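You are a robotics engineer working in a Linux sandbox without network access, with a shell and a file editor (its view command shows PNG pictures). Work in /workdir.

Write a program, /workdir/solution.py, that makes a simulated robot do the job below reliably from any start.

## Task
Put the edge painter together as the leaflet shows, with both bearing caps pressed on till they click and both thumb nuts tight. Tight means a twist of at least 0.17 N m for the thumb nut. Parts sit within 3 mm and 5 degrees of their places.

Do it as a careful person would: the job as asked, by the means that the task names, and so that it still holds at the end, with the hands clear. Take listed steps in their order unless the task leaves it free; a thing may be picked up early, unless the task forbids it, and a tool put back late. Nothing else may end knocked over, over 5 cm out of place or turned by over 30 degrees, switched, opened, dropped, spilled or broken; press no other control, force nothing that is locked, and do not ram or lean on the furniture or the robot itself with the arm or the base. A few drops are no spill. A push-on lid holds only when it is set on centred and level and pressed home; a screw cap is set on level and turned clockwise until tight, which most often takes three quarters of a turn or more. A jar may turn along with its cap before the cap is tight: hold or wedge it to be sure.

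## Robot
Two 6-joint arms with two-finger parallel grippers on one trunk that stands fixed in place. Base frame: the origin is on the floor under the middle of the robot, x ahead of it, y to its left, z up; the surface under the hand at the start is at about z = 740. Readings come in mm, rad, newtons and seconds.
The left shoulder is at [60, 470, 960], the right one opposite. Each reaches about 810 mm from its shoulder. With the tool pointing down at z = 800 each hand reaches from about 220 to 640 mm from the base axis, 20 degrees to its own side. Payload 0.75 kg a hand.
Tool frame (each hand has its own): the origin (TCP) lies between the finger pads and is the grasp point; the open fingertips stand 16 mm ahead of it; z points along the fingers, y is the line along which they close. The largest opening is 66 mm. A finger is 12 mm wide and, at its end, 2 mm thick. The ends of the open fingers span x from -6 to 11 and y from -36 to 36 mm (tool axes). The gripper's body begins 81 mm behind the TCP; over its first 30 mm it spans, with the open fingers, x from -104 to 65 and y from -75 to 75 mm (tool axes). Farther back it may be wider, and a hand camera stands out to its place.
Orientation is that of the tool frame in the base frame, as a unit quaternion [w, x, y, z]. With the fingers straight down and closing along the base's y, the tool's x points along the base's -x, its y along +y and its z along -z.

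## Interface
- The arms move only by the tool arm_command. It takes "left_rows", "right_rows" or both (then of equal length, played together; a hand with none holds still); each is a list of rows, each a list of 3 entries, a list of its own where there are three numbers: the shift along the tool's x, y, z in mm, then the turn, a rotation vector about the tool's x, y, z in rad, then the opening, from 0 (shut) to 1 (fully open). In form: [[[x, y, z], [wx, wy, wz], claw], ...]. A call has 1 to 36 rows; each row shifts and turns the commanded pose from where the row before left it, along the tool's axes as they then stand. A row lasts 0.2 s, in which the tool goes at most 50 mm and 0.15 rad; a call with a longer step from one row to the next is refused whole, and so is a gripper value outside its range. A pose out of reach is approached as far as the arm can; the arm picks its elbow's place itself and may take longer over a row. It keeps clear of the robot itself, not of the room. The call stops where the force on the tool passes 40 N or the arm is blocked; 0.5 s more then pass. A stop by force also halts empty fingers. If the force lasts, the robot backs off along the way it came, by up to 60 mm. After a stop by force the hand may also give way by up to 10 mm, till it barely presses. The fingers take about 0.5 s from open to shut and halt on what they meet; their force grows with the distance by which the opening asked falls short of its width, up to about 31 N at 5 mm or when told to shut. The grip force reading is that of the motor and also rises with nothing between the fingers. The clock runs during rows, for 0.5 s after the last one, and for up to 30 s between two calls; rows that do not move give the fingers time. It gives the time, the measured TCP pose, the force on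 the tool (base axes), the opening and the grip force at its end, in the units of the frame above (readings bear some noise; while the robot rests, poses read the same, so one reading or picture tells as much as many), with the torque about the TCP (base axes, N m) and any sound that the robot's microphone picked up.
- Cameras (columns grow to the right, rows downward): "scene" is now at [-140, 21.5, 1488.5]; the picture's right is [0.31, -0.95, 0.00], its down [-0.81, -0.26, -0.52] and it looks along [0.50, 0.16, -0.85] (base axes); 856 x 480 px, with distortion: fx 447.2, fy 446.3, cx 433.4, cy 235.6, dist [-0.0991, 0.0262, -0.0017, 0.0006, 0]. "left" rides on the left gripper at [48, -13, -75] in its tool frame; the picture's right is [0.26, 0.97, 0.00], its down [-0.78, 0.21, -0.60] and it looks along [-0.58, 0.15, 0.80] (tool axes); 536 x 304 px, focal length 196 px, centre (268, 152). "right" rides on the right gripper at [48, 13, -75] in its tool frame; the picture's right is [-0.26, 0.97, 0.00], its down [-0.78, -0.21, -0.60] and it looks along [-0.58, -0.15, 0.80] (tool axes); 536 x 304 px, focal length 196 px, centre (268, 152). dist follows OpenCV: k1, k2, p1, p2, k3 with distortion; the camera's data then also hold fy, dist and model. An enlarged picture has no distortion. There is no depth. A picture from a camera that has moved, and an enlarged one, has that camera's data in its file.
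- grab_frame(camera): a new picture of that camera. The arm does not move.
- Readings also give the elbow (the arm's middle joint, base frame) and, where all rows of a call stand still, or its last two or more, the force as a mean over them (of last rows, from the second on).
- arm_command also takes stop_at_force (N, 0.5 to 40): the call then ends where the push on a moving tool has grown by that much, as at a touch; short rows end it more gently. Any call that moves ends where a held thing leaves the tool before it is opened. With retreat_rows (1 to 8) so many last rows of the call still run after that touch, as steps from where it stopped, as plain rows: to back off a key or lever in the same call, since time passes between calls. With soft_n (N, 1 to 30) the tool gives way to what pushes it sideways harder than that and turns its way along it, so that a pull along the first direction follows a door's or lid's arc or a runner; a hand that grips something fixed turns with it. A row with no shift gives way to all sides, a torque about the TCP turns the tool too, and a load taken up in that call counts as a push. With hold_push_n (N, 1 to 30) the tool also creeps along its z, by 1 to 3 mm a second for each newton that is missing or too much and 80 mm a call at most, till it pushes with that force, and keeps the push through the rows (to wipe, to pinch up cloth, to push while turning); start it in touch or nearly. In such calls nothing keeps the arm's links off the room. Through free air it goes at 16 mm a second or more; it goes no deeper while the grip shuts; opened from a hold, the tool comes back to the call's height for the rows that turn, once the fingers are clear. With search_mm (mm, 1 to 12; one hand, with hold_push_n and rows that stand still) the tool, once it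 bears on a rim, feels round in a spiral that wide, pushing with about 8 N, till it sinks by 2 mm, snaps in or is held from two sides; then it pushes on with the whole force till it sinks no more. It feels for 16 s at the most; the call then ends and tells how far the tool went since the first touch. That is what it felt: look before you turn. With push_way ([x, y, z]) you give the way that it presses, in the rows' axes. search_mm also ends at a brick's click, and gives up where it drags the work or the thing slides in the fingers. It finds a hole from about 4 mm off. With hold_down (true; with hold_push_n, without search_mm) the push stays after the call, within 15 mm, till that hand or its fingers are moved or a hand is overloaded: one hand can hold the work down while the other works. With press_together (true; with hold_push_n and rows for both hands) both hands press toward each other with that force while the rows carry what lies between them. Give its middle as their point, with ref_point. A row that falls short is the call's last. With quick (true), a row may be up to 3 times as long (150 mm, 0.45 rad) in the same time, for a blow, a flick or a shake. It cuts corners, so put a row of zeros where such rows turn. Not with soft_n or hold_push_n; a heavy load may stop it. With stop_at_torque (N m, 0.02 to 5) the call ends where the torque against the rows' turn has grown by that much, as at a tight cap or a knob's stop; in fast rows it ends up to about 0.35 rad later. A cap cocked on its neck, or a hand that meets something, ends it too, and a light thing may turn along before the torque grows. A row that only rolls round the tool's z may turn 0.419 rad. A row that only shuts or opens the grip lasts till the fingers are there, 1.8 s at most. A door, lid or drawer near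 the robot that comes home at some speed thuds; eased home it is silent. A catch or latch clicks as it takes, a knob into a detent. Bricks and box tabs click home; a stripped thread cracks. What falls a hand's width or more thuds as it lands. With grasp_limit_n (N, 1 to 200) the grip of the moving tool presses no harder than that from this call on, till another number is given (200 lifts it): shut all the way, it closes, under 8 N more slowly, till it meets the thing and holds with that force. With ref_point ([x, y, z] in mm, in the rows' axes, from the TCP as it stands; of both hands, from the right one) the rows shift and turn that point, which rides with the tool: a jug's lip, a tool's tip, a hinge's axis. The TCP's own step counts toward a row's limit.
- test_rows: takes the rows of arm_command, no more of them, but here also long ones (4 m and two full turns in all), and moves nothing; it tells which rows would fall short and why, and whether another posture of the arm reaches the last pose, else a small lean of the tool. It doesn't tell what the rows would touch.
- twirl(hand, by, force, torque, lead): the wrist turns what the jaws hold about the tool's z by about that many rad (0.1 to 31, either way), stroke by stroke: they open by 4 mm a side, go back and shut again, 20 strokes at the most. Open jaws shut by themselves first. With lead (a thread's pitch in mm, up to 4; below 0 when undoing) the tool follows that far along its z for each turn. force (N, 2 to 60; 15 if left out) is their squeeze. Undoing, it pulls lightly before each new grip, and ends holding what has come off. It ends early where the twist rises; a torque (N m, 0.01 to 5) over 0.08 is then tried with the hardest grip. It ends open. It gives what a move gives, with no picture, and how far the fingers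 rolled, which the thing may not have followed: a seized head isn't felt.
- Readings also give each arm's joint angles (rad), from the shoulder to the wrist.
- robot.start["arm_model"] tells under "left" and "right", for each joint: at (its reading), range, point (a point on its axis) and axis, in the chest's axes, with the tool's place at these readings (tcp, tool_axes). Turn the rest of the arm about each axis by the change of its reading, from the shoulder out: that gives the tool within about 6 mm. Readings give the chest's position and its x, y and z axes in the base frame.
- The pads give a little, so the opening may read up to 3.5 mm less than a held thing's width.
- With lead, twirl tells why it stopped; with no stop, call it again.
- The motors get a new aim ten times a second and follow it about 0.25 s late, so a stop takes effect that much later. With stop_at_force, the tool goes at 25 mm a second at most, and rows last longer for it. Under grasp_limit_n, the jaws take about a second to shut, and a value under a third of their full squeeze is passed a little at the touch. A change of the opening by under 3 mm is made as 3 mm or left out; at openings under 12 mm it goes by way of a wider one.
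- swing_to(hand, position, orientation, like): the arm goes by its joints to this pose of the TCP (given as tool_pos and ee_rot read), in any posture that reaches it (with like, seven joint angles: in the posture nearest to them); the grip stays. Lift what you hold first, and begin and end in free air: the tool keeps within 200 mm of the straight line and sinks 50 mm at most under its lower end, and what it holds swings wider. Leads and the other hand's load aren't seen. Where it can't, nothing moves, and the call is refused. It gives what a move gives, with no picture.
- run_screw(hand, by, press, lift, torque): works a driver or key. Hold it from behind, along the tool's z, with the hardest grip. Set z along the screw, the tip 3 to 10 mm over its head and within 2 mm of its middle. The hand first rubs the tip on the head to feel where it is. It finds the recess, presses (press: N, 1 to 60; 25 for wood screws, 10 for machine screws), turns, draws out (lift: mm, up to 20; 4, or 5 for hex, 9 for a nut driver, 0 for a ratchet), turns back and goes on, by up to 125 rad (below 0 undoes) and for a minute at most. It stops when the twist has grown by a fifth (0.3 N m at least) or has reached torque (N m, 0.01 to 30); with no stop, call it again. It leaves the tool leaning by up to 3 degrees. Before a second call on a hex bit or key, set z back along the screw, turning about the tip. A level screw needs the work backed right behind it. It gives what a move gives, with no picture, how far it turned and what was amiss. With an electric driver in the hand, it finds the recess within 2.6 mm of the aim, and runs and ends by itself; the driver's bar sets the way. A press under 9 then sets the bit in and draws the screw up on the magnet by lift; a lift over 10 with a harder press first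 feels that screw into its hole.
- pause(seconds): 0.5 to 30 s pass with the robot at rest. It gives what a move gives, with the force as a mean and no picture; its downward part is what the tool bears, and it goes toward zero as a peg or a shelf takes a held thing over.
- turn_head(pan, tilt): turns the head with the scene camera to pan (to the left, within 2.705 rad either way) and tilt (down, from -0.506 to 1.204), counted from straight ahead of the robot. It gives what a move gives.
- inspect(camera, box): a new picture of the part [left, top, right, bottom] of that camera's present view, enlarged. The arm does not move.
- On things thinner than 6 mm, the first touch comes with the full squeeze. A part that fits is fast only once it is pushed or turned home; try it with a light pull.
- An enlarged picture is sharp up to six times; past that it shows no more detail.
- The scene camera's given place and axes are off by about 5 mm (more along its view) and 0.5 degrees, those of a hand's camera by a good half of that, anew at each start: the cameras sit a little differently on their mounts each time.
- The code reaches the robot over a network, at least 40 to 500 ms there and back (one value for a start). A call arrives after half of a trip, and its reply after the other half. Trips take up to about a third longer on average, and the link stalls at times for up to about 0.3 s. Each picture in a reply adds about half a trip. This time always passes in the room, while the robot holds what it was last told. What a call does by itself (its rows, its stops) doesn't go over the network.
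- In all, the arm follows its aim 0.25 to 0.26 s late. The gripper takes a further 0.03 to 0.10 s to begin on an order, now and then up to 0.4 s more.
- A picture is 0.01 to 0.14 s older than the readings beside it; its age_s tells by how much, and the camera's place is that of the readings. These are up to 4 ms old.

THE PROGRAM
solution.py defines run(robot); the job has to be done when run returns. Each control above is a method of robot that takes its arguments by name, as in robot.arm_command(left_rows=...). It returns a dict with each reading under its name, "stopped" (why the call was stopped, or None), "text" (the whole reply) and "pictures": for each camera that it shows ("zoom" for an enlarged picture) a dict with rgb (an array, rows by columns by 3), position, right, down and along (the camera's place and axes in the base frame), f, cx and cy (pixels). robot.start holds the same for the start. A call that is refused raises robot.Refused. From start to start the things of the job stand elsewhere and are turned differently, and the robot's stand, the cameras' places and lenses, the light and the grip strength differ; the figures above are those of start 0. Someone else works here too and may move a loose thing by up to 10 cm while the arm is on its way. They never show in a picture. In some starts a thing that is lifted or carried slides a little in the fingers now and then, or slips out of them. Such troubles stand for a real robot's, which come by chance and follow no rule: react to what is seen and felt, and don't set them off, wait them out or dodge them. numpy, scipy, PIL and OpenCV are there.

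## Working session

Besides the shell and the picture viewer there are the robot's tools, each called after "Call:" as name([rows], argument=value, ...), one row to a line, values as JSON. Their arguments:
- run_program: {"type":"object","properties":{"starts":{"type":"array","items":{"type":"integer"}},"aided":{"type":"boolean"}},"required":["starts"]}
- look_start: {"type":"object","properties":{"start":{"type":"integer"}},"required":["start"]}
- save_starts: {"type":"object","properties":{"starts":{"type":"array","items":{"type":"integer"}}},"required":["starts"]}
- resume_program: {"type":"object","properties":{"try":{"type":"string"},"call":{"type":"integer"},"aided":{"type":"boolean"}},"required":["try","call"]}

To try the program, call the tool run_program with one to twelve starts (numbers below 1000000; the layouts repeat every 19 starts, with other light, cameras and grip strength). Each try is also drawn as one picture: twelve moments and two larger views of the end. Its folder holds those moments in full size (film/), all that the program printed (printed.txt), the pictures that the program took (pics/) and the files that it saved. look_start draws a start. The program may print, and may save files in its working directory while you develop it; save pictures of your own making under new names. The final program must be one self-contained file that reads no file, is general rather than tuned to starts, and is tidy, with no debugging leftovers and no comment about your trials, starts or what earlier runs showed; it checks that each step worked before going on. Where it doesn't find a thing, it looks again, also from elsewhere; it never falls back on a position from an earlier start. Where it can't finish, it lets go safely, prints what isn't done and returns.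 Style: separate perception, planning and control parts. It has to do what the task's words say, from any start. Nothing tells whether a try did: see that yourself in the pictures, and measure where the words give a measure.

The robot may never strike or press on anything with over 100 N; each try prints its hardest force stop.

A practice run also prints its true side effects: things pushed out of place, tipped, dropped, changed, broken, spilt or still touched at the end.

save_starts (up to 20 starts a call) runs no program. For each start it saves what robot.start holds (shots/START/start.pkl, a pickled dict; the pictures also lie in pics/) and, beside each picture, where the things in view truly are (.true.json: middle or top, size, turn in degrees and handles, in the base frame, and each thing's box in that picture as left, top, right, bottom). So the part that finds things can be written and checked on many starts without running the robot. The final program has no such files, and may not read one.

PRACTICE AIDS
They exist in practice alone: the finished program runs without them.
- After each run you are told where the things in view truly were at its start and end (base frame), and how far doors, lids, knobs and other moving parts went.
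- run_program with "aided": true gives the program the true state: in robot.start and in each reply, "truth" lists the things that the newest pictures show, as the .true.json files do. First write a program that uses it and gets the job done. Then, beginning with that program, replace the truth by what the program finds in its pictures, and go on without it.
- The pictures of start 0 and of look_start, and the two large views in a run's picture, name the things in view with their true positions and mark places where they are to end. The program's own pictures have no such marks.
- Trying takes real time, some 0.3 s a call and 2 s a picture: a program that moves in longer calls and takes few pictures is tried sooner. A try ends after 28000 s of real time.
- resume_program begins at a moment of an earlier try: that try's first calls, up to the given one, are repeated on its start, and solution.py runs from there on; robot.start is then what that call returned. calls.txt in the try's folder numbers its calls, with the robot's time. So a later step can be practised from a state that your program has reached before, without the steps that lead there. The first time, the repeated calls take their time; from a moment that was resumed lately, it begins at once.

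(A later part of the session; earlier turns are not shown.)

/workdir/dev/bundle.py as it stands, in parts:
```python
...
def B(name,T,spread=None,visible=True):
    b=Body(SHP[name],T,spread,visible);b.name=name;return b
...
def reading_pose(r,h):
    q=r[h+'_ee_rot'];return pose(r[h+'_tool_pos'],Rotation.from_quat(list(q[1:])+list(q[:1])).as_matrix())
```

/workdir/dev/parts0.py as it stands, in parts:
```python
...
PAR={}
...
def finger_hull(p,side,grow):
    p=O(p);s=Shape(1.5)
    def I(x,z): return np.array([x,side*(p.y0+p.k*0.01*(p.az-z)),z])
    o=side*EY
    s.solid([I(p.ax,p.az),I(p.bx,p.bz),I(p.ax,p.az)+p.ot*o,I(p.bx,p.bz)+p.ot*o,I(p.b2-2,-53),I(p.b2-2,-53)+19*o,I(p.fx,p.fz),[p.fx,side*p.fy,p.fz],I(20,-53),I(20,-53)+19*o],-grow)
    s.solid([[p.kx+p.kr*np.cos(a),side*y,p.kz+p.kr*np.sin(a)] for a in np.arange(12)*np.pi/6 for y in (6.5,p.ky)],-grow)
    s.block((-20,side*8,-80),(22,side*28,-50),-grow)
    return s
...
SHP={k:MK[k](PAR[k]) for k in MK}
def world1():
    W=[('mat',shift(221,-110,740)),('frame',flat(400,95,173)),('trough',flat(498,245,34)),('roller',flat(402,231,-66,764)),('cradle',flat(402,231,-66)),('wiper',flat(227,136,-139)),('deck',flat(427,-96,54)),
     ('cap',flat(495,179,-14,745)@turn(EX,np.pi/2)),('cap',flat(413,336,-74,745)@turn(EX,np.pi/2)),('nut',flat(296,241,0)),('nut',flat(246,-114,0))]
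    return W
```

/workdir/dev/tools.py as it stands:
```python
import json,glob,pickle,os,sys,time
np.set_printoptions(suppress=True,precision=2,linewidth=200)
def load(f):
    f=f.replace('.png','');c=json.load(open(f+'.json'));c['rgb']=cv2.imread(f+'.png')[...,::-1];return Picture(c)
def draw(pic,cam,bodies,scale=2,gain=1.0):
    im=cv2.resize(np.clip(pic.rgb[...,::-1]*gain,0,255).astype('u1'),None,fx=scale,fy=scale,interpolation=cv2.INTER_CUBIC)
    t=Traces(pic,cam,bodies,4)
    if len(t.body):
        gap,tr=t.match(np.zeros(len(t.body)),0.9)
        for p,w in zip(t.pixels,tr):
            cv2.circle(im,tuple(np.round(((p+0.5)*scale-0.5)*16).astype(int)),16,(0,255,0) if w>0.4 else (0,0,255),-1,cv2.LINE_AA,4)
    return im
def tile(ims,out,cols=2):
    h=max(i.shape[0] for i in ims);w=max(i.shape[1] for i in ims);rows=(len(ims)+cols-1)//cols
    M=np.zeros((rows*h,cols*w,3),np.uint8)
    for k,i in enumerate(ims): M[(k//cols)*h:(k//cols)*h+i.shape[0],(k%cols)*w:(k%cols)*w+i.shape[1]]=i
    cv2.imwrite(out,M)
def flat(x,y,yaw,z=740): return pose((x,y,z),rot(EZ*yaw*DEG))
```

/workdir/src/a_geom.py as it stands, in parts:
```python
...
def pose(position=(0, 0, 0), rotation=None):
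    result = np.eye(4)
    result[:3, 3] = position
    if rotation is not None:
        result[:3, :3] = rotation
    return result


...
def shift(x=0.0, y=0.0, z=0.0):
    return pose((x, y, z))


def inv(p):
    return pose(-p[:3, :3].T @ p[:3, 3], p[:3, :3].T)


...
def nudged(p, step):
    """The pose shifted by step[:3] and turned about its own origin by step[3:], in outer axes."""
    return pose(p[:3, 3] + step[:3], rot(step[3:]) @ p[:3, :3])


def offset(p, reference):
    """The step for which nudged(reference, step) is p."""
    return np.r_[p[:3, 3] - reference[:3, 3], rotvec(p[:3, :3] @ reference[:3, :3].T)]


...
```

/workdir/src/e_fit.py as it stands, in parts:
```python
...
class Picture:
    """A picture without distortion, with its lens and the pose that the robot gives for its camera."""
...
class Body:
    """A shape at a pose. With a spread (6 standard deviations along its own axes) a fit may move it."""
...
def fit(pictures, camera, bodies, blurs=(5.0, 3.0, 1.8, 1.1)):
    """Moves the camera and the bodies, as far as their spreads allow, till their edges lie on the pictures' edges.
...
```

```bash
cd /workdir; cat dev/base0.py dev/kin0.py dev/e3.py dev/t2.py dev/t4.py dev/t3.py; cat r.sh mont.py; ls v; ls runs/005_start1/pics | head -80; ls runs/006_start1/pics | wc -l
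```

```text
import numpy as np, pickle, time
from scipy.spatial.transform import Rotation as Rot
np.set_printoptions(suppress=True,precision=2,linewidth=200)
def q2R(q): return Rot.from_quat([q[1],q[2],q[3],q[0]]).as_matrix()
def R2q(R):
    q=Rot.from_matrix(R).as_quat(); return [float(q[3]),float(q[0]),float(q[1]),float(q[2])]
def rv(v): return Rot.from_rotvec(v).as_matrix()
def logR(R): return Rot.from_matrix(R).as_rotvec()
DOWN=np.diag([-1.,1.,-1.])
def down(yaw=0,pitch=0,roll=0):
    return rv([0,0,np.radians(yaw)])@DOWN@rv([0,np.radians(pitch),0])@rv([np.radians(roll),0,0])
class Log:
    def __init__(s,robot): s.r=robot; s.log=[]; s.start=robot.start; s.n=0; s.last=robot.start
    def __getattr__(s,n):
        def f(**k):
            r=getattr(s.r,n)(**k); s.n+=1
            s.log.append((s.n,n,k,{a:(b if a!='pictures' else {c:{x:y for x,y in p.items() if x!='rgb'} for c,p in b.items()}) for a,b in r.items()}))
            if 'left_tool_pos' in r: s.last=r
            return r
        return f
    def save(s): pickle.dump(s.log,open('log.pkl','wb'))
class Arm:
    def __init__(s,rb,h):
        s.rb=rb;s.h=h;s.p,s.R=s.pose();s.claw=1.0
    def pose(s):
        r=s.rb.last
        return np.array(r[s.h+'_tool_pos']),q2R(r[s.h+'_ee_rot'])
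    def swing(s,p,R):
        q=ik(s.h,np.array(p,float),R);r=s.rb.swing_to(hand=s.h,position=[float(x) for x in p],orientation=R2q(R),like=[float(x) for x in np.insert(q,2,0)]); s.p=np.array(p,float);s.R=R;return r
    def move(s,p=None,R=None,claw=None,step=40,rstep=0.12,extra=0,**k):
        p=s.p if p is None else np.array(p,float); R=s.R if R is None else R
        if claw is not None: s.claw=claw
        w=logR(s.R.T@R); n=int(max(1,np.ceil(np.linalg.norm(p-s.p)/step),np.ceil(np.linalg.norm(w)/rstep)))
        rows=[];Rc=s.R;d=(p-s.p)/n
        for i in range(n):
            rows.append([[float(x) for x in Rc.T@d],[float(x) for x in w/n],s.claw]);Rc=Rc@rv(w/n)
        rows+=[[[0,0,0],[0,0,0],s.claw]]*extra
        r=s.rb.arm_command(**{s.h+'_rows':rows},**k); s.p=p;s.R=R
        return r
    def show(s,tag=''):
        p,R=s.pose();r=s.rb.last
        print(s.rb.n,tag,'t=%.1f'%r['clock'],'cmd',s.p,'err',p-s.p,'rot',np.degrees(logR(R@s.R.T)),'F',r[s.h+'_contact_force'],'T',r[s.h+'_wrist_torque'],'gap',r[s.h+'_finger_gap'],r[s.h+'_finger_force'],'q',r[s.h+'_joint angles'],r['stopped'] or '')
SH={'left':np.array([60.,470,960]),'right':np.array([60.,-470,960])}
MI={'left':-1.,'right':1.}
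L1=np.hypot(300,60);A1=np.arctan2(60,300);L2=300.;L3=200.
QLO=np.array([-3.05,-1.815,0.035,-3.05,-1.83,-3.05]);QHI=np.array([3.05,1.22,3.1,3.05,2.199,3.05])
def Rz(a): c,s=np.cos(a),np.sin(a);return np.array([[c,-s,0],[s,c,0],[0,0,1]])
def Ry(a): c,s=np.cos(a),np.sin(a);return np.array([[c,0,s],[0,1,0],[-s,0,c]])
def fk(h,q):
    m=MI[h];B=Rz(m*q[0]);F=B@Ry(q[1]+q[2])
    R=F@Rz(m*q[3])@Ry(q[4])@Rz(m*q[5])
    return SH[h]+L1*(B@Ry(q[1]+A1))[:,2]+L2*F[:,2]+L3*R[:,2],R
def ik(h,p,R):
    m=MI[h];w=np.array(p)-L3*R[:,2]-SH[h];d=np.linalg.norm(w)
    if d>L1+L2-0.5: return None
    a0=np.arctan2(w[1],w[0]);el=np.arctan2(np.hypot(w[0],w[1]),w[2])
    u=el-np.arccos((L1**2+d*d-L2**2)/(2*L1*d));f=el+np.arccos((L2**2+d*d-L1**2)/(2*L2*d))
    M=(Rz(a0)@Ry(f)).T@R
    q=np.array([m*a0,u-A1,f-u+A1,m*np.arctan2(M[1,2],M[0,2]),np.arccos(np.clip(M[2,2],-1,1)),m*np.arctan2(M[2,1],-M[2,0])])
    return q
def okq(q): return q is not None and np.all(q>QLO+0.03) and np.all(q<QHI-0.03) and q[2]>0.35 and abs(q[3])<1.9
CAM={'left':(np.array([48.,-13,-75]),np.array([[0.26,0.97,0],[-0.78,0.21,-0.60],[-0.58,0.15,0.80]]).T),'right':(np.array([48.,13,-75]),np.array([[-0.26,0.97,0],[-0.78,-0.21,-0.60],[-0.58,-0.15,0.80]]).T)}
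def run(robot):
    rb=Log(robot)
    try: main(rb)
    finally: rb.save()
def proj(pic,P):
    d=np.array(P)-pic['position'];return pic['cx']+pic['f']*d@pic['right']/(d@pic['along']),pic['cy']+pic['f']*d@pic['down']/(d@pic['along'])
def zoom(rb,h,pic,P,half):
    u,v=proj(pic,P);v=max(v,half*0.567)
    return rb.inspect(camera=h,box=[int(u-half),int(v-half*0.567),int(u+half),int(v+half*0.567)])
def main(rb):
    A={'left':Arm(rb,'left'),'right':Arm(rb,'right')};L=A['left'];Rr=A['right']
    Rr.swing([350,-380,1050],down())
    L.swing([470,130,960],down(0,-35))
    for c in (1,0.6,0.3,0):
        L.move(claw=c,extra=4);L.show()
        rb.grab_frame(camera='left');rb.inspect(camera='left',box=[188,70,368,172])
    L.move(claw=0.5,extra=4)
    rb.turn_head(pan=0.2,tilt=0.8)
    for yaw in (0,90,-90,180):
        L.swing([400,130,960],down(yaw-10,0));L.move(extra=2);L.show()
        pic=rb.grab_frame(camera='scene')['pictures']['scene']
        zoom(rb,'scene',pic,[400,130,1040],130)
        zoom(rb,'scene',pic,[400,130,980],70)
    L.swing([350,300,950],down());L.move(claw=1)
    T=rb.start['truth']
    def view(h,P,D,half,yaw,pitch,ray):
        a=A[h];c,Rc=CAM[h];P=np.array(P,float);R=down(yaw,pitch);ray=np.array(ray)/np.linalg.norm(ray)
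        p=P-R@(c+D*ray);q=ik(h,p,R)
        low=min((p+R@np.array([x,y,-81]))[2] for x in (-104,65) for y in (-75,75))
        print(p,q,low)
        if not okq(q) or low<815 or p[2]<800: print('skip');return
        a.swing(a.p*[1,1,0]+[0,0,930],a.R);a.swing(p*[1,1,0]+[0,0,930],R);a.move(p,step=20,extra=2);a.show()
        pic=rb.grab_frame(camera=h)['pictures'][h];zoom(rb,h,pic,P,half)
    ray=[-0.5,0.14,0.85]
    for yaw in (-139+90,-139-90): view('left',[227,136,751],190,50,yaw,20,ray)
    for yaw in (-74+90,-74-90): view('left',[413,336,745],190,50,yaw,20,ray)
    for yaw in (0,180): view('left',[296,241,747],190,50,yaw,20,ray)
    for yaw in (173+90,173-90,173-180): view('left',[400,95,775],230,110,yaw,20,ray)
    for yaw in (24,204,-66): view('left',[402,231,764],200,60,yaw,20,ray)
    for yaw in (34,124): view('left',[498,245,751],200,60,yaw,20,ray)
P='runs/005_start1/pics/'
W=world1()
zs=sorted(glob.glob(P+'*zoom.png'))
out=[];ims=[]
for z in zs:
    n=int(os.path.basename(z)[:3]);f=glob.glob(P+'%03d_*.png'%(n-1))[0]
    full,zoom=load(f),load(z)
    best=None
    bodies=[Body(SHP[k],T) for k,T in W]
    rng=np.random.default_rng(0)
    for tr in range(6):
        cam=Body(None,full.camera,[10,10,10,.05,.05,.05])
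        if tr: cam.pose=nudged(cam.pose,rng.normal(size=6)*[4,4,4,.02,.02,.02])
        fit([full],cam,bodies,(10,6,4,2.5,1.5,1))
        sc=sum(b.support*b.count for b in bodies)
        if best is None or sc>best[0]: best=sc,cam
    cam=best[1];fit([full,zoom],cam,bodies,(3,2,1.2))
    print(n,offset(cam.pose,cam.prior)*[1,1,1,57.3,57.3,57.3],[round(b.support,2) for b in bodies])
    out.append((f,z,cam.pose));ims.append(draw(full,cam,bodies,1))
pickle.dump(out,open('dev/cams5.pkl','wb'))
tile(ims[::3],'v/a.png',3)
# mirror trick: the finger on the -y side is the +y finger under a reflected pose
def fingers(gap): return [B('finger',shift(y=gap/2)),B('finger',shift(y=-gap/2)@np.diag([1,-1,1,1.]))]
views=[];tags=[]
for i in range(19):
    s=pickle.load(open(f'shots/{i}/start.pkl','rb'))
    for h in ('left','right'):
        pic=Picture(s['pictures'][h]);X=inv(reading_pose(s,h))@pic.camera
        bodies=fingers(s[h+'_finger_gap']);best=None
        for d in itertools.product((-3,3),(-3,3),(-6,0)):
            cam=Body(None,X,[3,3,3,.005,.005,.005]);cam.pose=nudged(X,np.r_[np.array(d)+[4,0,4],0,0,0])
            fit([pic],cam,bodies,(8,5,3,1.5));sc=sum(b.support for b in bodies)
            if best is None or sc>best[0]: best=sc,cam
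        views.append(([pic],best[1],bodies));tags.append((i,h))

P='runs/006_start1/pics/'
log=pickle.load(open('runs/006_start1/log.pkl','rb'));r=[l for l in log if l[0]==3][0][3]
X=inv(reading_pose(r,'left'))@load(P+'005_left').camera
cam=views[2][1]
for a,b,g in (('005_left','006_zoom',66),('008_left','009_zoom',40.1)):
    views.append(([load(P+a),load(P+b)],cam,fingers(g)))
bundle(views,[('finger',a) for a in 'y0 k ax az bx bz b2 ot fy cx cz dx dz hx ez'.split()],(4,3,3,2,2,1.5,1.5,1,1,1,1,1,1),3)
off=np.array([offset(v[1].pose,v[1].prior) for v in views[:38]])*[1,1,1,57,57,57]
print(off.mean(0),off.std(0));print(off[::2].mean(0),off[1::2].mean(0))
savepar()
tile([draw(v[0][-1],v[1],v[2],1.5,1.5) for v in views[-2:]+views[:4]],'v/a.png',2)
from scipy.optimize import least_squares
pic=load('runs/006_start1/pics/005_left.png')
log=pickle.load(open('runs/006_start1/log.pkl','rb'))
r=[l for l in log if l[0]==3][0][3]
q=r['left_ee_rot'];T=pose(r['left_tool_pos'],Rotation.from_quat(q[1:]+q[:1]).as_matrix())
X=inv(T)@pic.camera;print(np.round(X,4))
np.set_printoptions(precision=4);print(X)
obs={ (66,-1):dict(A=(215.5,90.3),B=(214.3,107.7),C=(201.3,117),D=(125,262),E=(64,178.3),F=(147.7,118),G=(63.7,222.7)),
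(66,1):dict(A=(338.3,121),B=(330.7,136),C=(346.3,150),D=(383.3,291.7),E=(495.7,249.3),F=(426.7,179),G=(477.3,278.3),H=(415,210.3)),
(40.1,-1):dict(A=(241.7,96.7),B=(239.3,113.3),C=(230,123.3),D=(174.3,266.7),E=(154.3,193.7),F=(204,129.3),G=(149.3,234.3),H=(194.3,170),K=(20.7,173.3)),
(40.1,1):dict(A=(316.3,115),B=(310,130),C=(322.3,144),D=(348.3,287.7),E=(445.7,241.7),F=(386.7,169.3),G=(427.7,271.7),H=(376.7,203.3),K=(515,252.3))}
names='ABCDEFGHK'
def res(x):
    C=nudged(X,np.r_[0,x[0],0,x[1:4]]);o=list(x[1:4]/0.005)
    for (g,s),d in obs.items():
        for n,uv in d.items():
            p=x[4+3*names.index(n):][:3];o+=list(pic.project(apply(inv(C),[p[0],s*(p[1]+g/2),p[2]]))+0.5-uv)
    return o
s=least_squares(res,np.r_[0,0,0,0,[0,0,-20]*9]);np.set_printoptions(precision=2);print(s.x[:4],np.std(s.fun))
for i,n in enumerate(names): print(n,s.x[4+3*i:][:3])
#!/bin/bash
cat "$@" > /tmp/run_$$.py; python3 /tmp/run_$$.py
import sys,cv2,numpy as np
def mont(files,out,cols=2,scale=1.0,crop=None):
    ims=[cv2.imread(f) if isinstance(f,str) else f for f in files]
    if crop: ims=[i[crop[1]:crop[3],crop[0]:crop[2]] for i in ims]
    ims=[cv2.resize(i,None,fx=scale,fy=scale,interpolation=cv2.INTER_CUBIC if scale>1 else cv2.INTER_AREA) for i in ims]
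    h=max(i.shape[0] for i in ims);w=max(i.shape[1] for i in ims)
    rows=(len(ims)+cols-1)//cols
    M=np.zeros((rows*h,cols*w,3),np.uint8)
    for k,i in enumerate(ims):
        M[(k//cols)*h:(k//cols)*h+i.shape[0],(k%cols)*w:(k%cols)*w+i.shape[1]]=i
    cv2.imwrite(out,M)
if __name__=='__main__':
    mont(sys.argv[4:],sys.argv[1],int(sys.argv[2]),float(sys.argv[3]))
a.png
b.png
c.png
000_left.json
000_left.png
000_right.json
000_right.png
000_scene.json
000_scene.png
006_left.json
006_left.png
007_zoom.json
007_zoom.png
012_left.json
012_left.png
013_zoom.json
013_zoom.png
017_left.json
017_left.png
018_zoom.json
018_zoom.png
023_left.json
023_left.png
024_zoom.json
024_zoom.png
029_left.json
029_left.png
030_zoom.json
030_zoom.png
035_left.json
035_left.png
036_zoom.json
036_zoom.png
041_left.json
041_left.png
042_zoom.json
042_zoom.png
047_left.json
047_left.png
048_zoom.json
048_zoom.png
053_left.json
053_left.png
054_zoom.json
054_zoom.png
059_left.json
059_left.png
060_zoom.json
060_zoom.png
065_left.json
065_left.png
066_zoom.json
066_zoom.png
070_left.json
070_left.png
072_zoom.json
072_zoom.png
076_left.json
076_left.png
077_zoom.json
077_zoom.png
083_left.json
083_left.png
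084_zoom.json
084_zoom.png
089_left.json
089_left.png
090_zoom.json
090_zoom.png
095_left.json
095_left.png
096_zoom.json
096_zoom.png
101_left.json
101_left.png
102_zoom.json
102_zoom.png
107_left.json
107_left.png
108_zoom.json
108_zoom.png
113_left.json
113_left.png
102
```

View /workdir/start0/pics/000_scene.png

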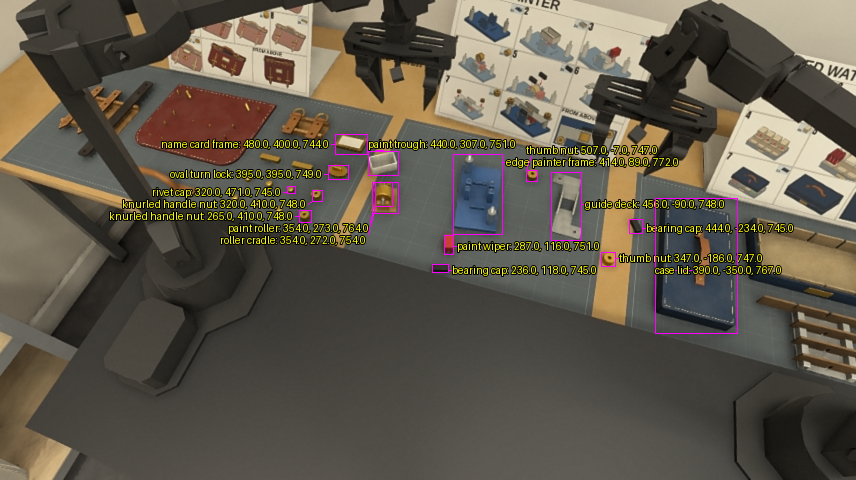

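```bash
cd /workdir; ls runs/003_start1/pics | grep png | tr '\n' ' '; echo; ls runs/006_start1/pics | grep png | tr '\n' ' '; cat runs/003_start1/calls.txt | head -40; python3 mont.py v/a.png 3 0.6 runs/003_start1/pics/*zoom.png
```

```text
000_left.png 000_right.png 000_scene.png 004_scene.png 005_zoom.png 006_zoom.png 007_zoom.png 008_zoom.png 009_zoom.png 010_zoom.png 011_zoom.png 012_zoom.png 013_zoom.png 014_zoom.png 015_zoom.png 016_zoom.png 017_zoom.png 018_zoom.png 019_zoom.png 020_zoom.png 021_zoom.png 
000_left.png 000_right.png 000_scene.png 005_left.png 006_zoom.png 008_left.png 009_zoom.png 011_left.png 012_zoom.png 015_left.png 016_zoom.png 022_scene.png 023_zoom.png 024_zoom.png 027_scene.png 028_zoom.png 029_zoom.png 032_scene.png 033_zoom.png 034_zoom.png 037_scene.png 038_zoom.png 039_zoom.png 046_left.png 047_zoom.png 052_left.png 053_zoom.png 058_left.png 059_zoom.png 064_left.png 065_zoom.png 070_left.png 071_zoom.png 076_left.png 077_zoom.png 082_left.png 083_zoom.png 088_left.png 089_zoom.png 094_left.png 095_zoom.png 099_left.png 100_zoom.png 105_left.png 106_zoom.png 111_left.png 112_zoom.png 117_left.png 118_zoom.png 123_left.png 124_zoom.png 1 1.9 s swing_to
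2 3.2 s swing_to
3 4.4 s turn_head
4 4.5 s grab_frame
5 4.7 s inspect
6 4.8 s inspect
7 4.9 s inspect
8 5.1 s inspect
9 5.2 s inspect
10 5.3 s inspect
11 5.4 s inspect
12 5.6 s inspect
13 5.7 s inspect
14 5.8 s inspect
15 5.9 s inspect
16 6.1 s inspect
17 6.4 s inspect
18 6.5 s inspect
19 6.7 s inspect
20 6.8 s inspect
21 6.9 s inspect
```

View /workdir/v/a.png

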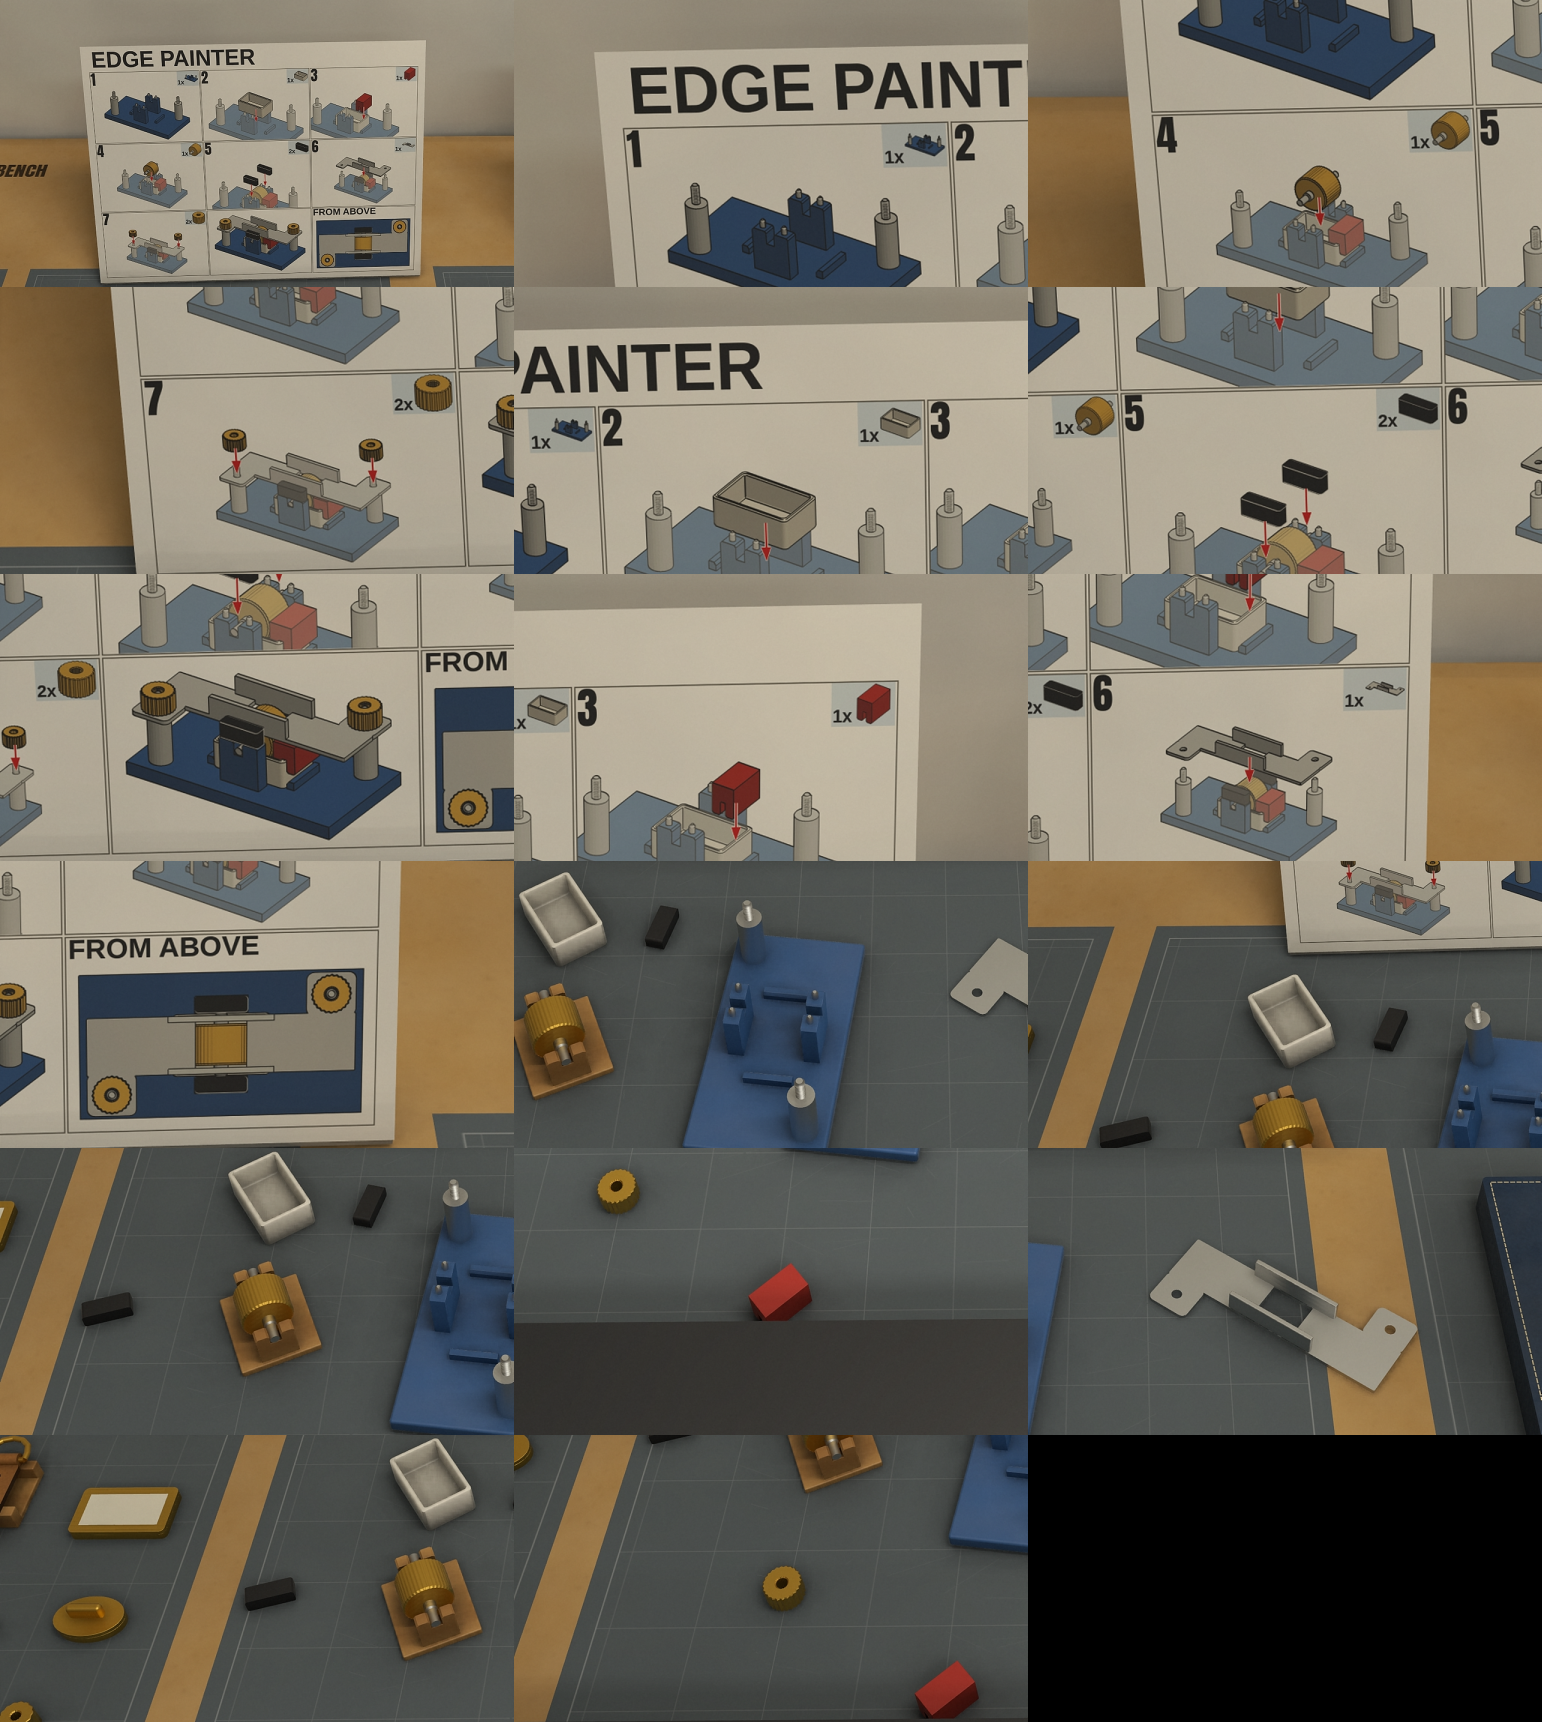

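```bash
cd /workdir; cat > dev/t2.py <<'EOF'
W=world1()
out=[];ims=[]
s1=pickle.load(open('shots/1/start.pkl','rb'))
def fingers(gap): return [B('finger',shift(y=gap/2)),B('finger',shift(y=-gap/2)@np.diag([1,-1,1,1.]))]
X={h:inv(reading_pose(s1,h))@Picture(s1['pictures'][h]).camera for h in ('left','right')}
for P in ('runs/005_start1/pics/','runs/006_start1/pics/'):
  fs=sorted(glob.glob(P+'*.png'))
  for f,z in zip(fs[:-1],fs[1:]):
    if not z.endswith('zoom.png') or not (f.endswith('left.png') or f.endswith('right.png')): continue
    n=int(os.path.basename(z)[:3]);h='left' if f.endswith('left.png') else 'right'
    if '006' in P and n<40: continue
    full,zoom=load(f),load(z)
    best=None
    rng=np.random.default_rng(0)
    for tr in range(8):
        cam=Body(None,full.camera,[10,10,10,.05,.05,.05])
        if tr: cam.pose=nudged(cam.pose,rng.normal(size=6)*[4,4,4,.02,.02,.02])
        for bl in ((10,6),(4,2.5),(1.5,1)):
            T=cam.pose@inv(X[h])
            bodies=[Body(SHP[k],Tk) for k,Tk in W]+[Body(finger_hull(PAR['finger'],sd,4.0),T@shift(y=33*sd),visible=False) for sd in (1,-1)]
            fit([full],cam,bodies,bl)
        sc=sum(b.support*b.count for b in bodies)
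        if best is None or sc>best[0]: best=sc,cam,bodies
    cam,bodies=best[1:];fit([full,zoom],cam,bodies,(3,2,1.2))
    print(P[5:8],n,h,offset(cam.pose,cam.prior)*[1,1,1,57.3,57.3,57.3],np.array([round(b.support,2) for b in bodies]),flush=True)
    out.append((f,z,h,cam.pose,cam.pose@inv(X[h])));ims.append(draw(zoom,cam,bodies,1))
pickle.dump(out,open('dev/cams5.pkl','wb'))
tile(ims[:18],'v/a.png',3);tile(ims[18:],'v/b.png',3)
EOF
time ./r.sh src/a_geom.py src/c_shape.py src/e_fit.py dev/tools.py dev/parts0.py dev/bundle.py dev/t2.py
```

```text
005 7 left [ 0.52 -0.2   6.56  3.83 -1.34 -1.76] [0.46 0.72 0.   0.8  0.77 0.81 0.77 0.   0.   0.   0.   0.   0.  ]
005 13 left [ 2.78 -1.9   5.79  3.14 -0.2  -2.12] [0.51 0.58 0.64 0.   0.   0.47 0.71 0.59 0.   0.   0.   0.   0.  ]
005 18 left [ 7.13 -4.33  2.62  3.29 -0.46 -1.37] [0.54 0.64 0.65 0.62 0.57 0.   0.78 0.63 0.61 0.4  0.   0.   0.  ]
005 24 left [ 2.76 -2.09  0.66  4.02 -1.96 -1.75] [0.47 0.68 0.   0.78 0.82 0.   0.   0.   0.82 0.81 0.   0.   0.  ]
005 30 left [ 0.48 -3.33  8.5   2.96 -1.79 -1.93] [0.49 0.74 0.72 0.72 0.6  0.65 0.67 0.79 0.63 0.   0.   0.   0.  ]
005 36 left [ 4.61 -2.25 -0.25  2.78 -2.25 -1.92] [0.43 0.69 0.   0.77 0.75 0.   0.   0.   0.68 0.71 0.   0.   0.  ]
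005 42 left [ 6.62 -2.37  3.28  3.02  0.63 -1.92] [0.56 0.   0.82 0.68 0.76 0.   0.   0.   0.64 0.   0.   0.   0.  ]
005 48 left [ 0.95 -4.34  3.22  4.79 -0.06 -2.41] [0.55 0.63 0.65 0.   0.7  0.   0.   0.67 0.53 0.   0.   0.   0.  ]
005 54 left [ 1.21 -2.47  7.94  3.66  0.35 -2.52] [0.4  0.71 0.82 0.69 0.57 0.58 0.79 0.78 0.82 0.   0.   0.   0.  ]
005 60 left [-4.69 -3.71  4.92  3.16 -0.97 -2.56] [0.63 0.75 0.31 0.28 0.31 0.   0.   0.66 0.   0.   0.   0.   0.  ]
005 66 left [ 0.09 -3.56  7.39  3.21  0.17 -2.71] [0.61 0.57 0.6  0.4  0.34 0.   0.82 0.71 0.47 0.   0.   0.   0.  ]
005 72 left [ 4.44 -2.79  2.26  3.4  -0.32 -2.75] [0.53 0.8  0.73 0.71 0.77 0.   0.   0.   0.78 0.8  0.   0.   0.  ]
005 77 left [ 3.44 -1.55  3.1   3.88 -0.17 -2.81] [0.5  0.79 0.8  0.71 0.77 0.77 0.   0.   0.   0.   0.   0.   0.  ]
005 84 left [ 0.88 -4.14  8.    4.03  0.49 -2.91] [0.51 0.54 0.77 0.42 0.61 0.65 0.   0.7  0.   0.36 0.69 0.   0.  ]
005 90 left [ 5.1  -1.2   8.49  3.46 -0.78 -3.43] [0.34 0.75 0.   0.   0.   0.82 0.51 0.   0.   0.   0.   0.   0.  ]
005 96 left [-0.56 -1.83  3.85  2.62 -1.46 -3.01] [0.57 0.74 0.   0.   0.   0.3  0.7  0.   0.38 0.27 0.   0.   0.  ]
005 102 left [ 6.07 -0.25  2.79  2.67 -1.15 -3.1 ] [0.45 0.75 0.   0.79 0.82 0.83 0.   0.   0.8  0.85 0.   0.   0.  ]
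005 108 left [-28.89   3.07  -7.56   3.01 -13.81  -2.48] [0.54 0.   0.   0.   0.   0.47 0.   0.   0.   0.22 0.   0.   0.  ]
005 114 left [-5.67 -0.57  8.45  3.1  -1.71 -2.65] [0.5  0.57 0.   0.61 0.53 0.54 0.   0.   0.   0.17 0.   0.   0.  ]
005 120 left [-0.58 -2.55  4.01  3.03 -0.57 -3.15] [0.66 0.65 0.76 0.42 0.58 0.33 0.74 0.72 0.17 0.27 0.   0.   0.  ]
005 127 right [ 5.98 10.16 -6.11 -1.79 -1.99  0.77] [0.39 0.67 0.65 0.61 0.66 0.   0.77 0.62 0.62 0.   0.   0.   0.  ]
005 132 right [-11.17  10.66  -4.11  -1.87  -3.17   0.24] [0.66 0.43 0.62 0.   0.   0.57 0.41 0.74 0.   0.   0.57 0.   0.  ]
005 138 right [-7.95 -0.09 -4.44 -1.3  -3.38  0.16] [0.51 0.   0.   0.   0.   0.   0.59 0.   0.   0.   0.   0.   0.  ]
005 143 right [ 2.43  1.44 -9.56 -1.86 -3.09  0.33] [0.5  0.71 0.   0.   0.   0.   0.73 0.   0.   0.   0.   0.   0.  ]
005 149 right [-0.89 12.33 -2.19  0.8  -1.34  2.42] [0.46 0.66 0.3  0.   0.   0.   0.71 0.53 0.   0.   0.8  0.   0.  ]
005 155 right [ -7.75   9.21 -11.33  -2.68   2.44   2.99] [0.5  0.   0.   0.   0.   0.42 0.67 0.   0.   0.   0.   0.   0.  ]
006 47 left [ 1.53 -3.36  3.01  2.79 -1.71 -2.77] [0.63 0.7  0.   0.   0.   0.28 0.   0.   0.46 0.4  0.   0.   0.  ]
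006 53 left [-7.72 -4.14 -9.68  4.92 -4.46 -3.06] [0.33 0.76 0.   0.6  0.62 0.47 0.   0.   0.06 0.   0.   0.   0.  ]
006 59 left [ 4.02 -9.71  4.74  4.49  1.09 -2.84] [0.71 0.84 0.   0.43 0.55 0.   0.   0.   0.26 0.   0.   0.   0.  ]
006 65 left [-4.23 -5.03  7.6   3.87 -0.15 -2.64] [0.66 0.28 0.47 0.   0.   0.   0.   0.66 0.27 0.5  0.   0.   0.  ]
006 71 left [ 1.07 -2.11  2.8   2.94 -0.55 -3.15] [0.66 0.   0.72 0.62 0.6  0.25 0.   0.67 0.33 0.2  0.   0.   0.  ]
006 77 left [ 5.07 -1.15  7.1   3.21  0.73 -2.53] [0.55 0.68 0.   0.4  0.44 0.   0.   0.   0.   0.23 0.   0.   0.  ]
006 83 left [ 4.07 -7.24  8.58  3.73 -0.15 -1.19] [0.54 0.64 0.63 0.63 0.7  0.   0.61 0.65 0.   0.53 0.56 0.   0.  ]
006 89 left [ 2.77 -1.3  -1.93  3.55 -0.61 -2.21] [0.65 0.59 0.66 0.66 0.61 0.   0.44 0.52 0.51 0.51 0.   0.   0.  ]
006 95 left [ 2.63 -6.46  0.79  3.55 -1.03 -1.32] [0.71 0.58 0.   0.   0.42 0.   0.   0.66 0.   0.38 0.   0.   0.  ]
006 100 left [ 6.88 -3.91  1.18  3.48  0.36 -2.47] [0.47 0.6  0.85 0.68 0.8  0.   0.   0.   0.62 0.77 0.   0.   0.  ]
006 106 left [-3.15 -7.36  9.59  4.5  -1.21 -2.24] [0.49 0.55 0.68 0.49 0.52 0.83 0.   0.7  0.39 0.53 0.   0.   0.  ]
006 112 left [ 4.95 -8.06  7.89  3.96 -0.18 -2.32] [0.43 0.68 0.58 0.66 0.81 0.   0.69 0.8  0.82 0.75 0.   0.   0.  ]
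006 118 left [ 2.11 -9.53 -1.33  4.72  0.15 -2.29] [0.61 0.31 0.63 0.54 0.59 0.   0.   0.34 0.36 0.   0.   0.   0.  ]
006 124 left [-0.51 -6.07 -0.64  4.21  0.55 -2.68] [0.47 0.7  0.68 0.   0.54 0.   0.   0.69 0.56 0.   0.   0.   0.  ]
real	1m6.915s
user	1m50.293s
sys	0m0.389s
```

```bash
cd /workdir; ls runs/006_start1 runs/005_start1; tail -30 runs/006_start1/printed.txt | cut -c1-300; cat shots/1/pics/000_scene.true.json | head -c 3500
```

```text
runs/005_start1:
calls.txt
film
film.png
log.pkl
pics
printed.txt
solution.py

runs/006_start1:
calls.txt
film
film.png
log.pkl
pics
printed.txt
solution.py
28  t=25.4 cmd [400. 130. 960.] err [-1.6  1.  -6.9] rot [0.72 0.75 0.1 ] F [-0.2, -0.2, 0.9] T [0.03, 0.05, 0.02] gap 33.0 0.1 q [0.787, 0.461, 0.0, 1.276, 0.0, 1.422, -0.956] 
33  t=28.9 cmd [400. 130. 960.] err [-1.4  0.9 -7. ] rot [ 0.75  0.74 -0.1 ] F [-1.4, 1.2, -0.9] T [0.03, 0.0, 0.01] gap 33.0 0.0 q [0.785, 0.461, 0.0, 1.276, 0.0, 1.422, -2.532] 
[207.   138.11 849.09] [1.11 0.44 1.73 0.09 1.31 0.21] 889.6355030663351
41  t=37.5 cmd [207.   138.11 849.09] err [-0.6   0.29  2.31] rot [0.47 0.16 0.11] F [0.5, 0.4, 1.6] T [0.1, 0.01, 0.01] gap 66.0 0.1 q [1.108, 0.438, 0.0, 1.726, 0.087, 1.326, 0.22] 
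[247.   133.89 849.09] [ 1.11  0.15  2.2  -0.19  0.46 -2.73] 889.6355030663351
46  t=44.0 cmd [247.   133.89 849.09] err [-0.2  -2.19  0.31] rot [ 0.21  0.15 -0.07] F [-0.4, -1.6, 2.0] T [0.11, 0.02, 0.0] gap 66.0 0.0 q [1.11, 0.159, 0.0, 2.183, -0.19, 0.473, -2.733] 
[402.63 318.77 843.09] [0.31 0.45 1.74 0.2  1.25 0.5 ] 883.6355030663351
51  t=50.5 cmd [402.63 318.77 843.09] err [-0.43 -0.87 -0.49] rot [ 0.21  0.27 -0.05] F [0.6, -0.1, 1.2] T [0.03, 0.07, -0.01] gap 66.0 0.1 q [0.316, 0.454, 0.0, 1.731, 0.201, 1.26, 0.503] 
[423.37 353.23 843.09] [ 0.43  0.19  2.17 -0.43  0.56 -2.09] 883.6355030663351
56  t=56.7 cmd [423.37 353.23 843.09] err [ 0.23 -0.53  0.11] rot [-0.05  0.35 -0.13] F [0.9, -1.4, 1.4] T [0.01, 0.06, 0.09] gap 66.0 0.1 q [0.428, 0.192, 0.0, 2.162, -0.424, 0.562, -2.101] 
[281.28 227.29 845.09] [0.7  0.31 1.96 0.24 1.15 0.57] 885.6355030663351
61  t=63.0 cmd [281.28 227.29 845.09] err [0.82 0.21 2.21] rot [0.25 0.04 0.07] F [1.1, -1.3, 1.0] T [0.07, 0.08, -0.01] gap 66.0 0.0 q [0.696, 0.312, 0.0, 1.955, 0.239, 1.161, 0.571] 
[310.72 254.71 845.09] [ 0.87  0.07  2.34 -0.51  0.57 -1.86] 885.6355030663351
66  t=69.0 cmd [310.72 254.71 845.09] err [-0.32 -0.11 -1.49] rot [0.21 0.08 0.15] F [1.4, -1.3, 2.4] T [0.09, 0.02, 0.05] gap 66.0 0.0 q [0.869, 0.077, 0.0, 2.334, -0.515, 0.565, -1.855] 
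[383.49 119.1  912.03] [ 0.93  0.66  1.12 -0.24  1.62 -0.75] 952.5795891983606
71  t=73.5 cmd [383.49 119.1  912.03] err [ 0.71  1.6  -3.73] rot [0.49 0.13 0.03] F [0.8, 0.2, 1.4] T [0.03, 0.07, 0.02] gap 66.0 0.1 q [0.925, 0.663, 0.0, 1.122, -0.244, 1.62, -0.749] 
[416.51  70.9  912.03] [0.74 0.54 1.32 0.32 1.09 2.06] 952.5795891983606
76  t=78.7 cmd [416.51  70.9  912.03] err [ -0.81   1.2  -13.53] rot [ 1.13  0.83 -0.08] F [1.9, -2.9, 1.2] T [0.07, 0.02, -0.03] gap 66.0 0.0 q [0.738, 0.567, 0.0, 1.321, 0.316, 1.093, 2.065] 
[375.9   78.49 912.03] [0.81 0.79 0.87 0.22 1.75 0.69] 952.5795891983606
81  t=82.8 cmd [375.9   78.49 912.03] err [ 1.    1.11 -2.03] rot [0.26 0.4  0.44] F [2.0, -1.6, 1.4] T [0.03, 0.06, -0.03] gap 66.0 0.1 q [0.801, 0.801, 0.0, 0.867, 0.225, 1.752, 0.696] 
[393.06 210.48 871.83] [0.53 0.48 1.57 0.29 1.31 0.84] 912.3715245993415
86  t=87.2 cmd [393.06 210.48 871.83] err [-0.46  2.42 -0.73] rot [ 0.37  0.33 -0.28] F [0.7, -0.6, 1.1] T [0.04, 0.05, -0.01] gap 66.0 0.0 q [0.529, 0.485, 0.0, 1.567, 0.286, 1.318, 0.84] 
[410.94 251.52 871.83] [ 0.71  0.26  1.93 -0.43  0.84 -1.75] 912.3715245993415
91  t=92.8 cmd [410.94 251.52 871.83] err [-0.74  0.08 -0.53] rot [0.12 0.35 0.19] F [0.5, -0.5, 1.6] T [0.03, 0.08, 0.06] gap 66.0 0.2 q [0.707, 0.265, 0.0, 1.927, -0.422, 0.848, -1.747] 
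[381.48 239.94 871.83] [ 0.7   0.47  1.58 -0.15  1.4  -0.41] 912.3715245993415
96  t=97.4 cmd [381.48 239.94 871.83] err [-1.98 -0.24  1.17] rot [ 0.36  0.24 -0.01] F [0.9, -0.1, 1.6] T [0.05, 0.05, -0.02] gap 66.0 0.0 q [0.7, 0.475, 0.0, 1.58, -0.152, 1.414, -0.403] 
[492.76 223.24 858.83] [0.4  0.74 1.15 0.29 1.45 0.93] 899.3715245993415
101  t=102.2 cmd [492.76 223.24 858.83] err [-0.76  1.26 -4.63] rot [ 0.4   0.46 -0.22] F [0.8, -1.0, 1.5] T [0.08, 0.06, -0.06] gap 66.0 0.0 q [0.401, 0.756, 0.0, 1.143, 0.291, 1.457, 0.929] 
[519.76 239.76 858.83] [0.39 0.49 1.59 0.27 0.78 2.39] 899.3715245993415
106  t=107.1 cmd [519.76 239.76 858.83] err [-1.06 -0.56 -1.53] rot [ 0.15  0.33 -0.23] F [0.6, -0.4, 1.8] T [0.03, 0.08, -0.03] gap 66.0 0.0 q [0.393, 0.499, 0.0, 1.593, 0.272, 0.778, 2.384] 
{"time_s": 0.0, "things": [{"name": "edge painter frame", "centre": [400.0, 95.0, 772.0], "size": [160.0, 84.0, 65.0], "yaw": 173.0, "tilt": 0, "foot_top_z": [740.0, 805.0], "box": [356, 179, 404, 252]}, {"name": "paint trough", "centre": [498.0, 245.0, 751.0], "size": [56.0, 36.0, 22.0], "yaw": 34.0, "tilt": 0, "foot_top_z": [740.0, 762.0], "box": [305, 173, 330, 199]}, {"name": "paint roller", "centre": [402.0, 231.0, 764.0], "size": [32.0, 56.0, 32.0], "yaw": -66.0, "tilt": 9, "foot_top_z": [746.0, 782.0], "box": [309, 205, 326, 226]}, {"name": "paint wiper", "centre": [227.0, 136.0, 751.0], "size": [17.0, 29.0, 22.0], "yaw": -139.0, "tilt": 0, "foot_top_z": [740.0, 762.0], "box": [348, 280, 367, 295]}, {"name": "guide deck", "centre": [427.0, -96.0, 748.0], "size": [152.0, 81.0, 17.0], "yaw": 54.0, "tilt": 0, "foot_top_z": [740.0, 757.0], "box": [429, 188, 503, 229]}, {"name": "bearing cap", "centre": [495.0, 179.0, 745.0], "size": [30.0, 10.0, 12.0], "yaw": -14.0, "tilt": 90, "foot_top_z":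 [740.0, 750.0], "box": [341, 182, 350, 194]}, {"name": "bearing cap", "centre": [413.0, 336.0, 745.0], "size": [30.0, 10.0, 12.0], "yaw": -74.0, "tilt": 90, "foot_top_z": [740.0, 750.0], "box": [267, 214, 281, 224]}, {"name": "thumb nut", "centre": [296.0, 241.0, 747.0], "size": [22.0, 22.0, 14.0], "yaw": -138.0, "tilt": 0, "foot_top_z": [740.0, 754.0], "box": [303, 256, 316, 268]}, {"name": "thumb nut", "centre": [246.0, -114.0, 747.0], "size": [22.0, 22.0, 14.0], "yaw": 77.0, "tilt": 0, "foot_top_z": [740.0, 754.0], "box": [476, 271, 488, 284]}, {"name": "roller cradle", "centre": [402.0, 231.0, 754.0], "size": [50.0, 60.0, 28.0], "yaw": -66.0, "tilt": 0, "foot_top_z": [740.0, 768.0], "box": [305, 204, 335, 236]}, {"name": "oval turn lock", "centre": [395.0, 445.0, 749.0], "size": [44.0, 30.0, 19.0], "yaw": -90.0, "tilt": 0, "foot_top_z": [740.0, 759.0], "box": [215, 220, 236, 234]}, {"name": "name card frame", "centre": [480.0, 450.0, 744.0], "size": [64.0, 38.0, 8.0], "yaw": -90.0, "tilt": 0, "foot_top_z": [740.0, 748.0], "box": [216, 190, 246, 205]}, {"name": "case lid", "centre": [390.0, -300.0, 767.0], "size": [253.0, 133.0, 55.0], "yaw": 0.0, "tilt": 0, "foot_top_z": [740.0, 795.0], "box": [520, 167, 605, 269]}, {"name": "knurled handle nut", "centre": [320.0, 460.0, 748.0], "size": [19.0, 19.0, 16.0], "yaw": -90.0, "tilt": 0, "foot_top_z": [740.0, 756.0], "box": [204, 250, 216, 260]}, {"name": "edge painter leaflet", "centre": [666.0, 52.0, 873.0], "size": [420.0, 193.0, 265.0], "yaw": -89.0, "tilt": 0, "foot_top_z": [740.0, 1005.0], "box": [293, 25, 491, 168]}, {"name": "knurled handle nut", "centre": [265.0, 460.0, 748.0], "size": [19.0, 19.0, 16.0], "yaw": -90.0, "tilt": 0, "foot_top_z": [740.0, 756.0], "box": [197, 272, 210, 283]}]}
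```

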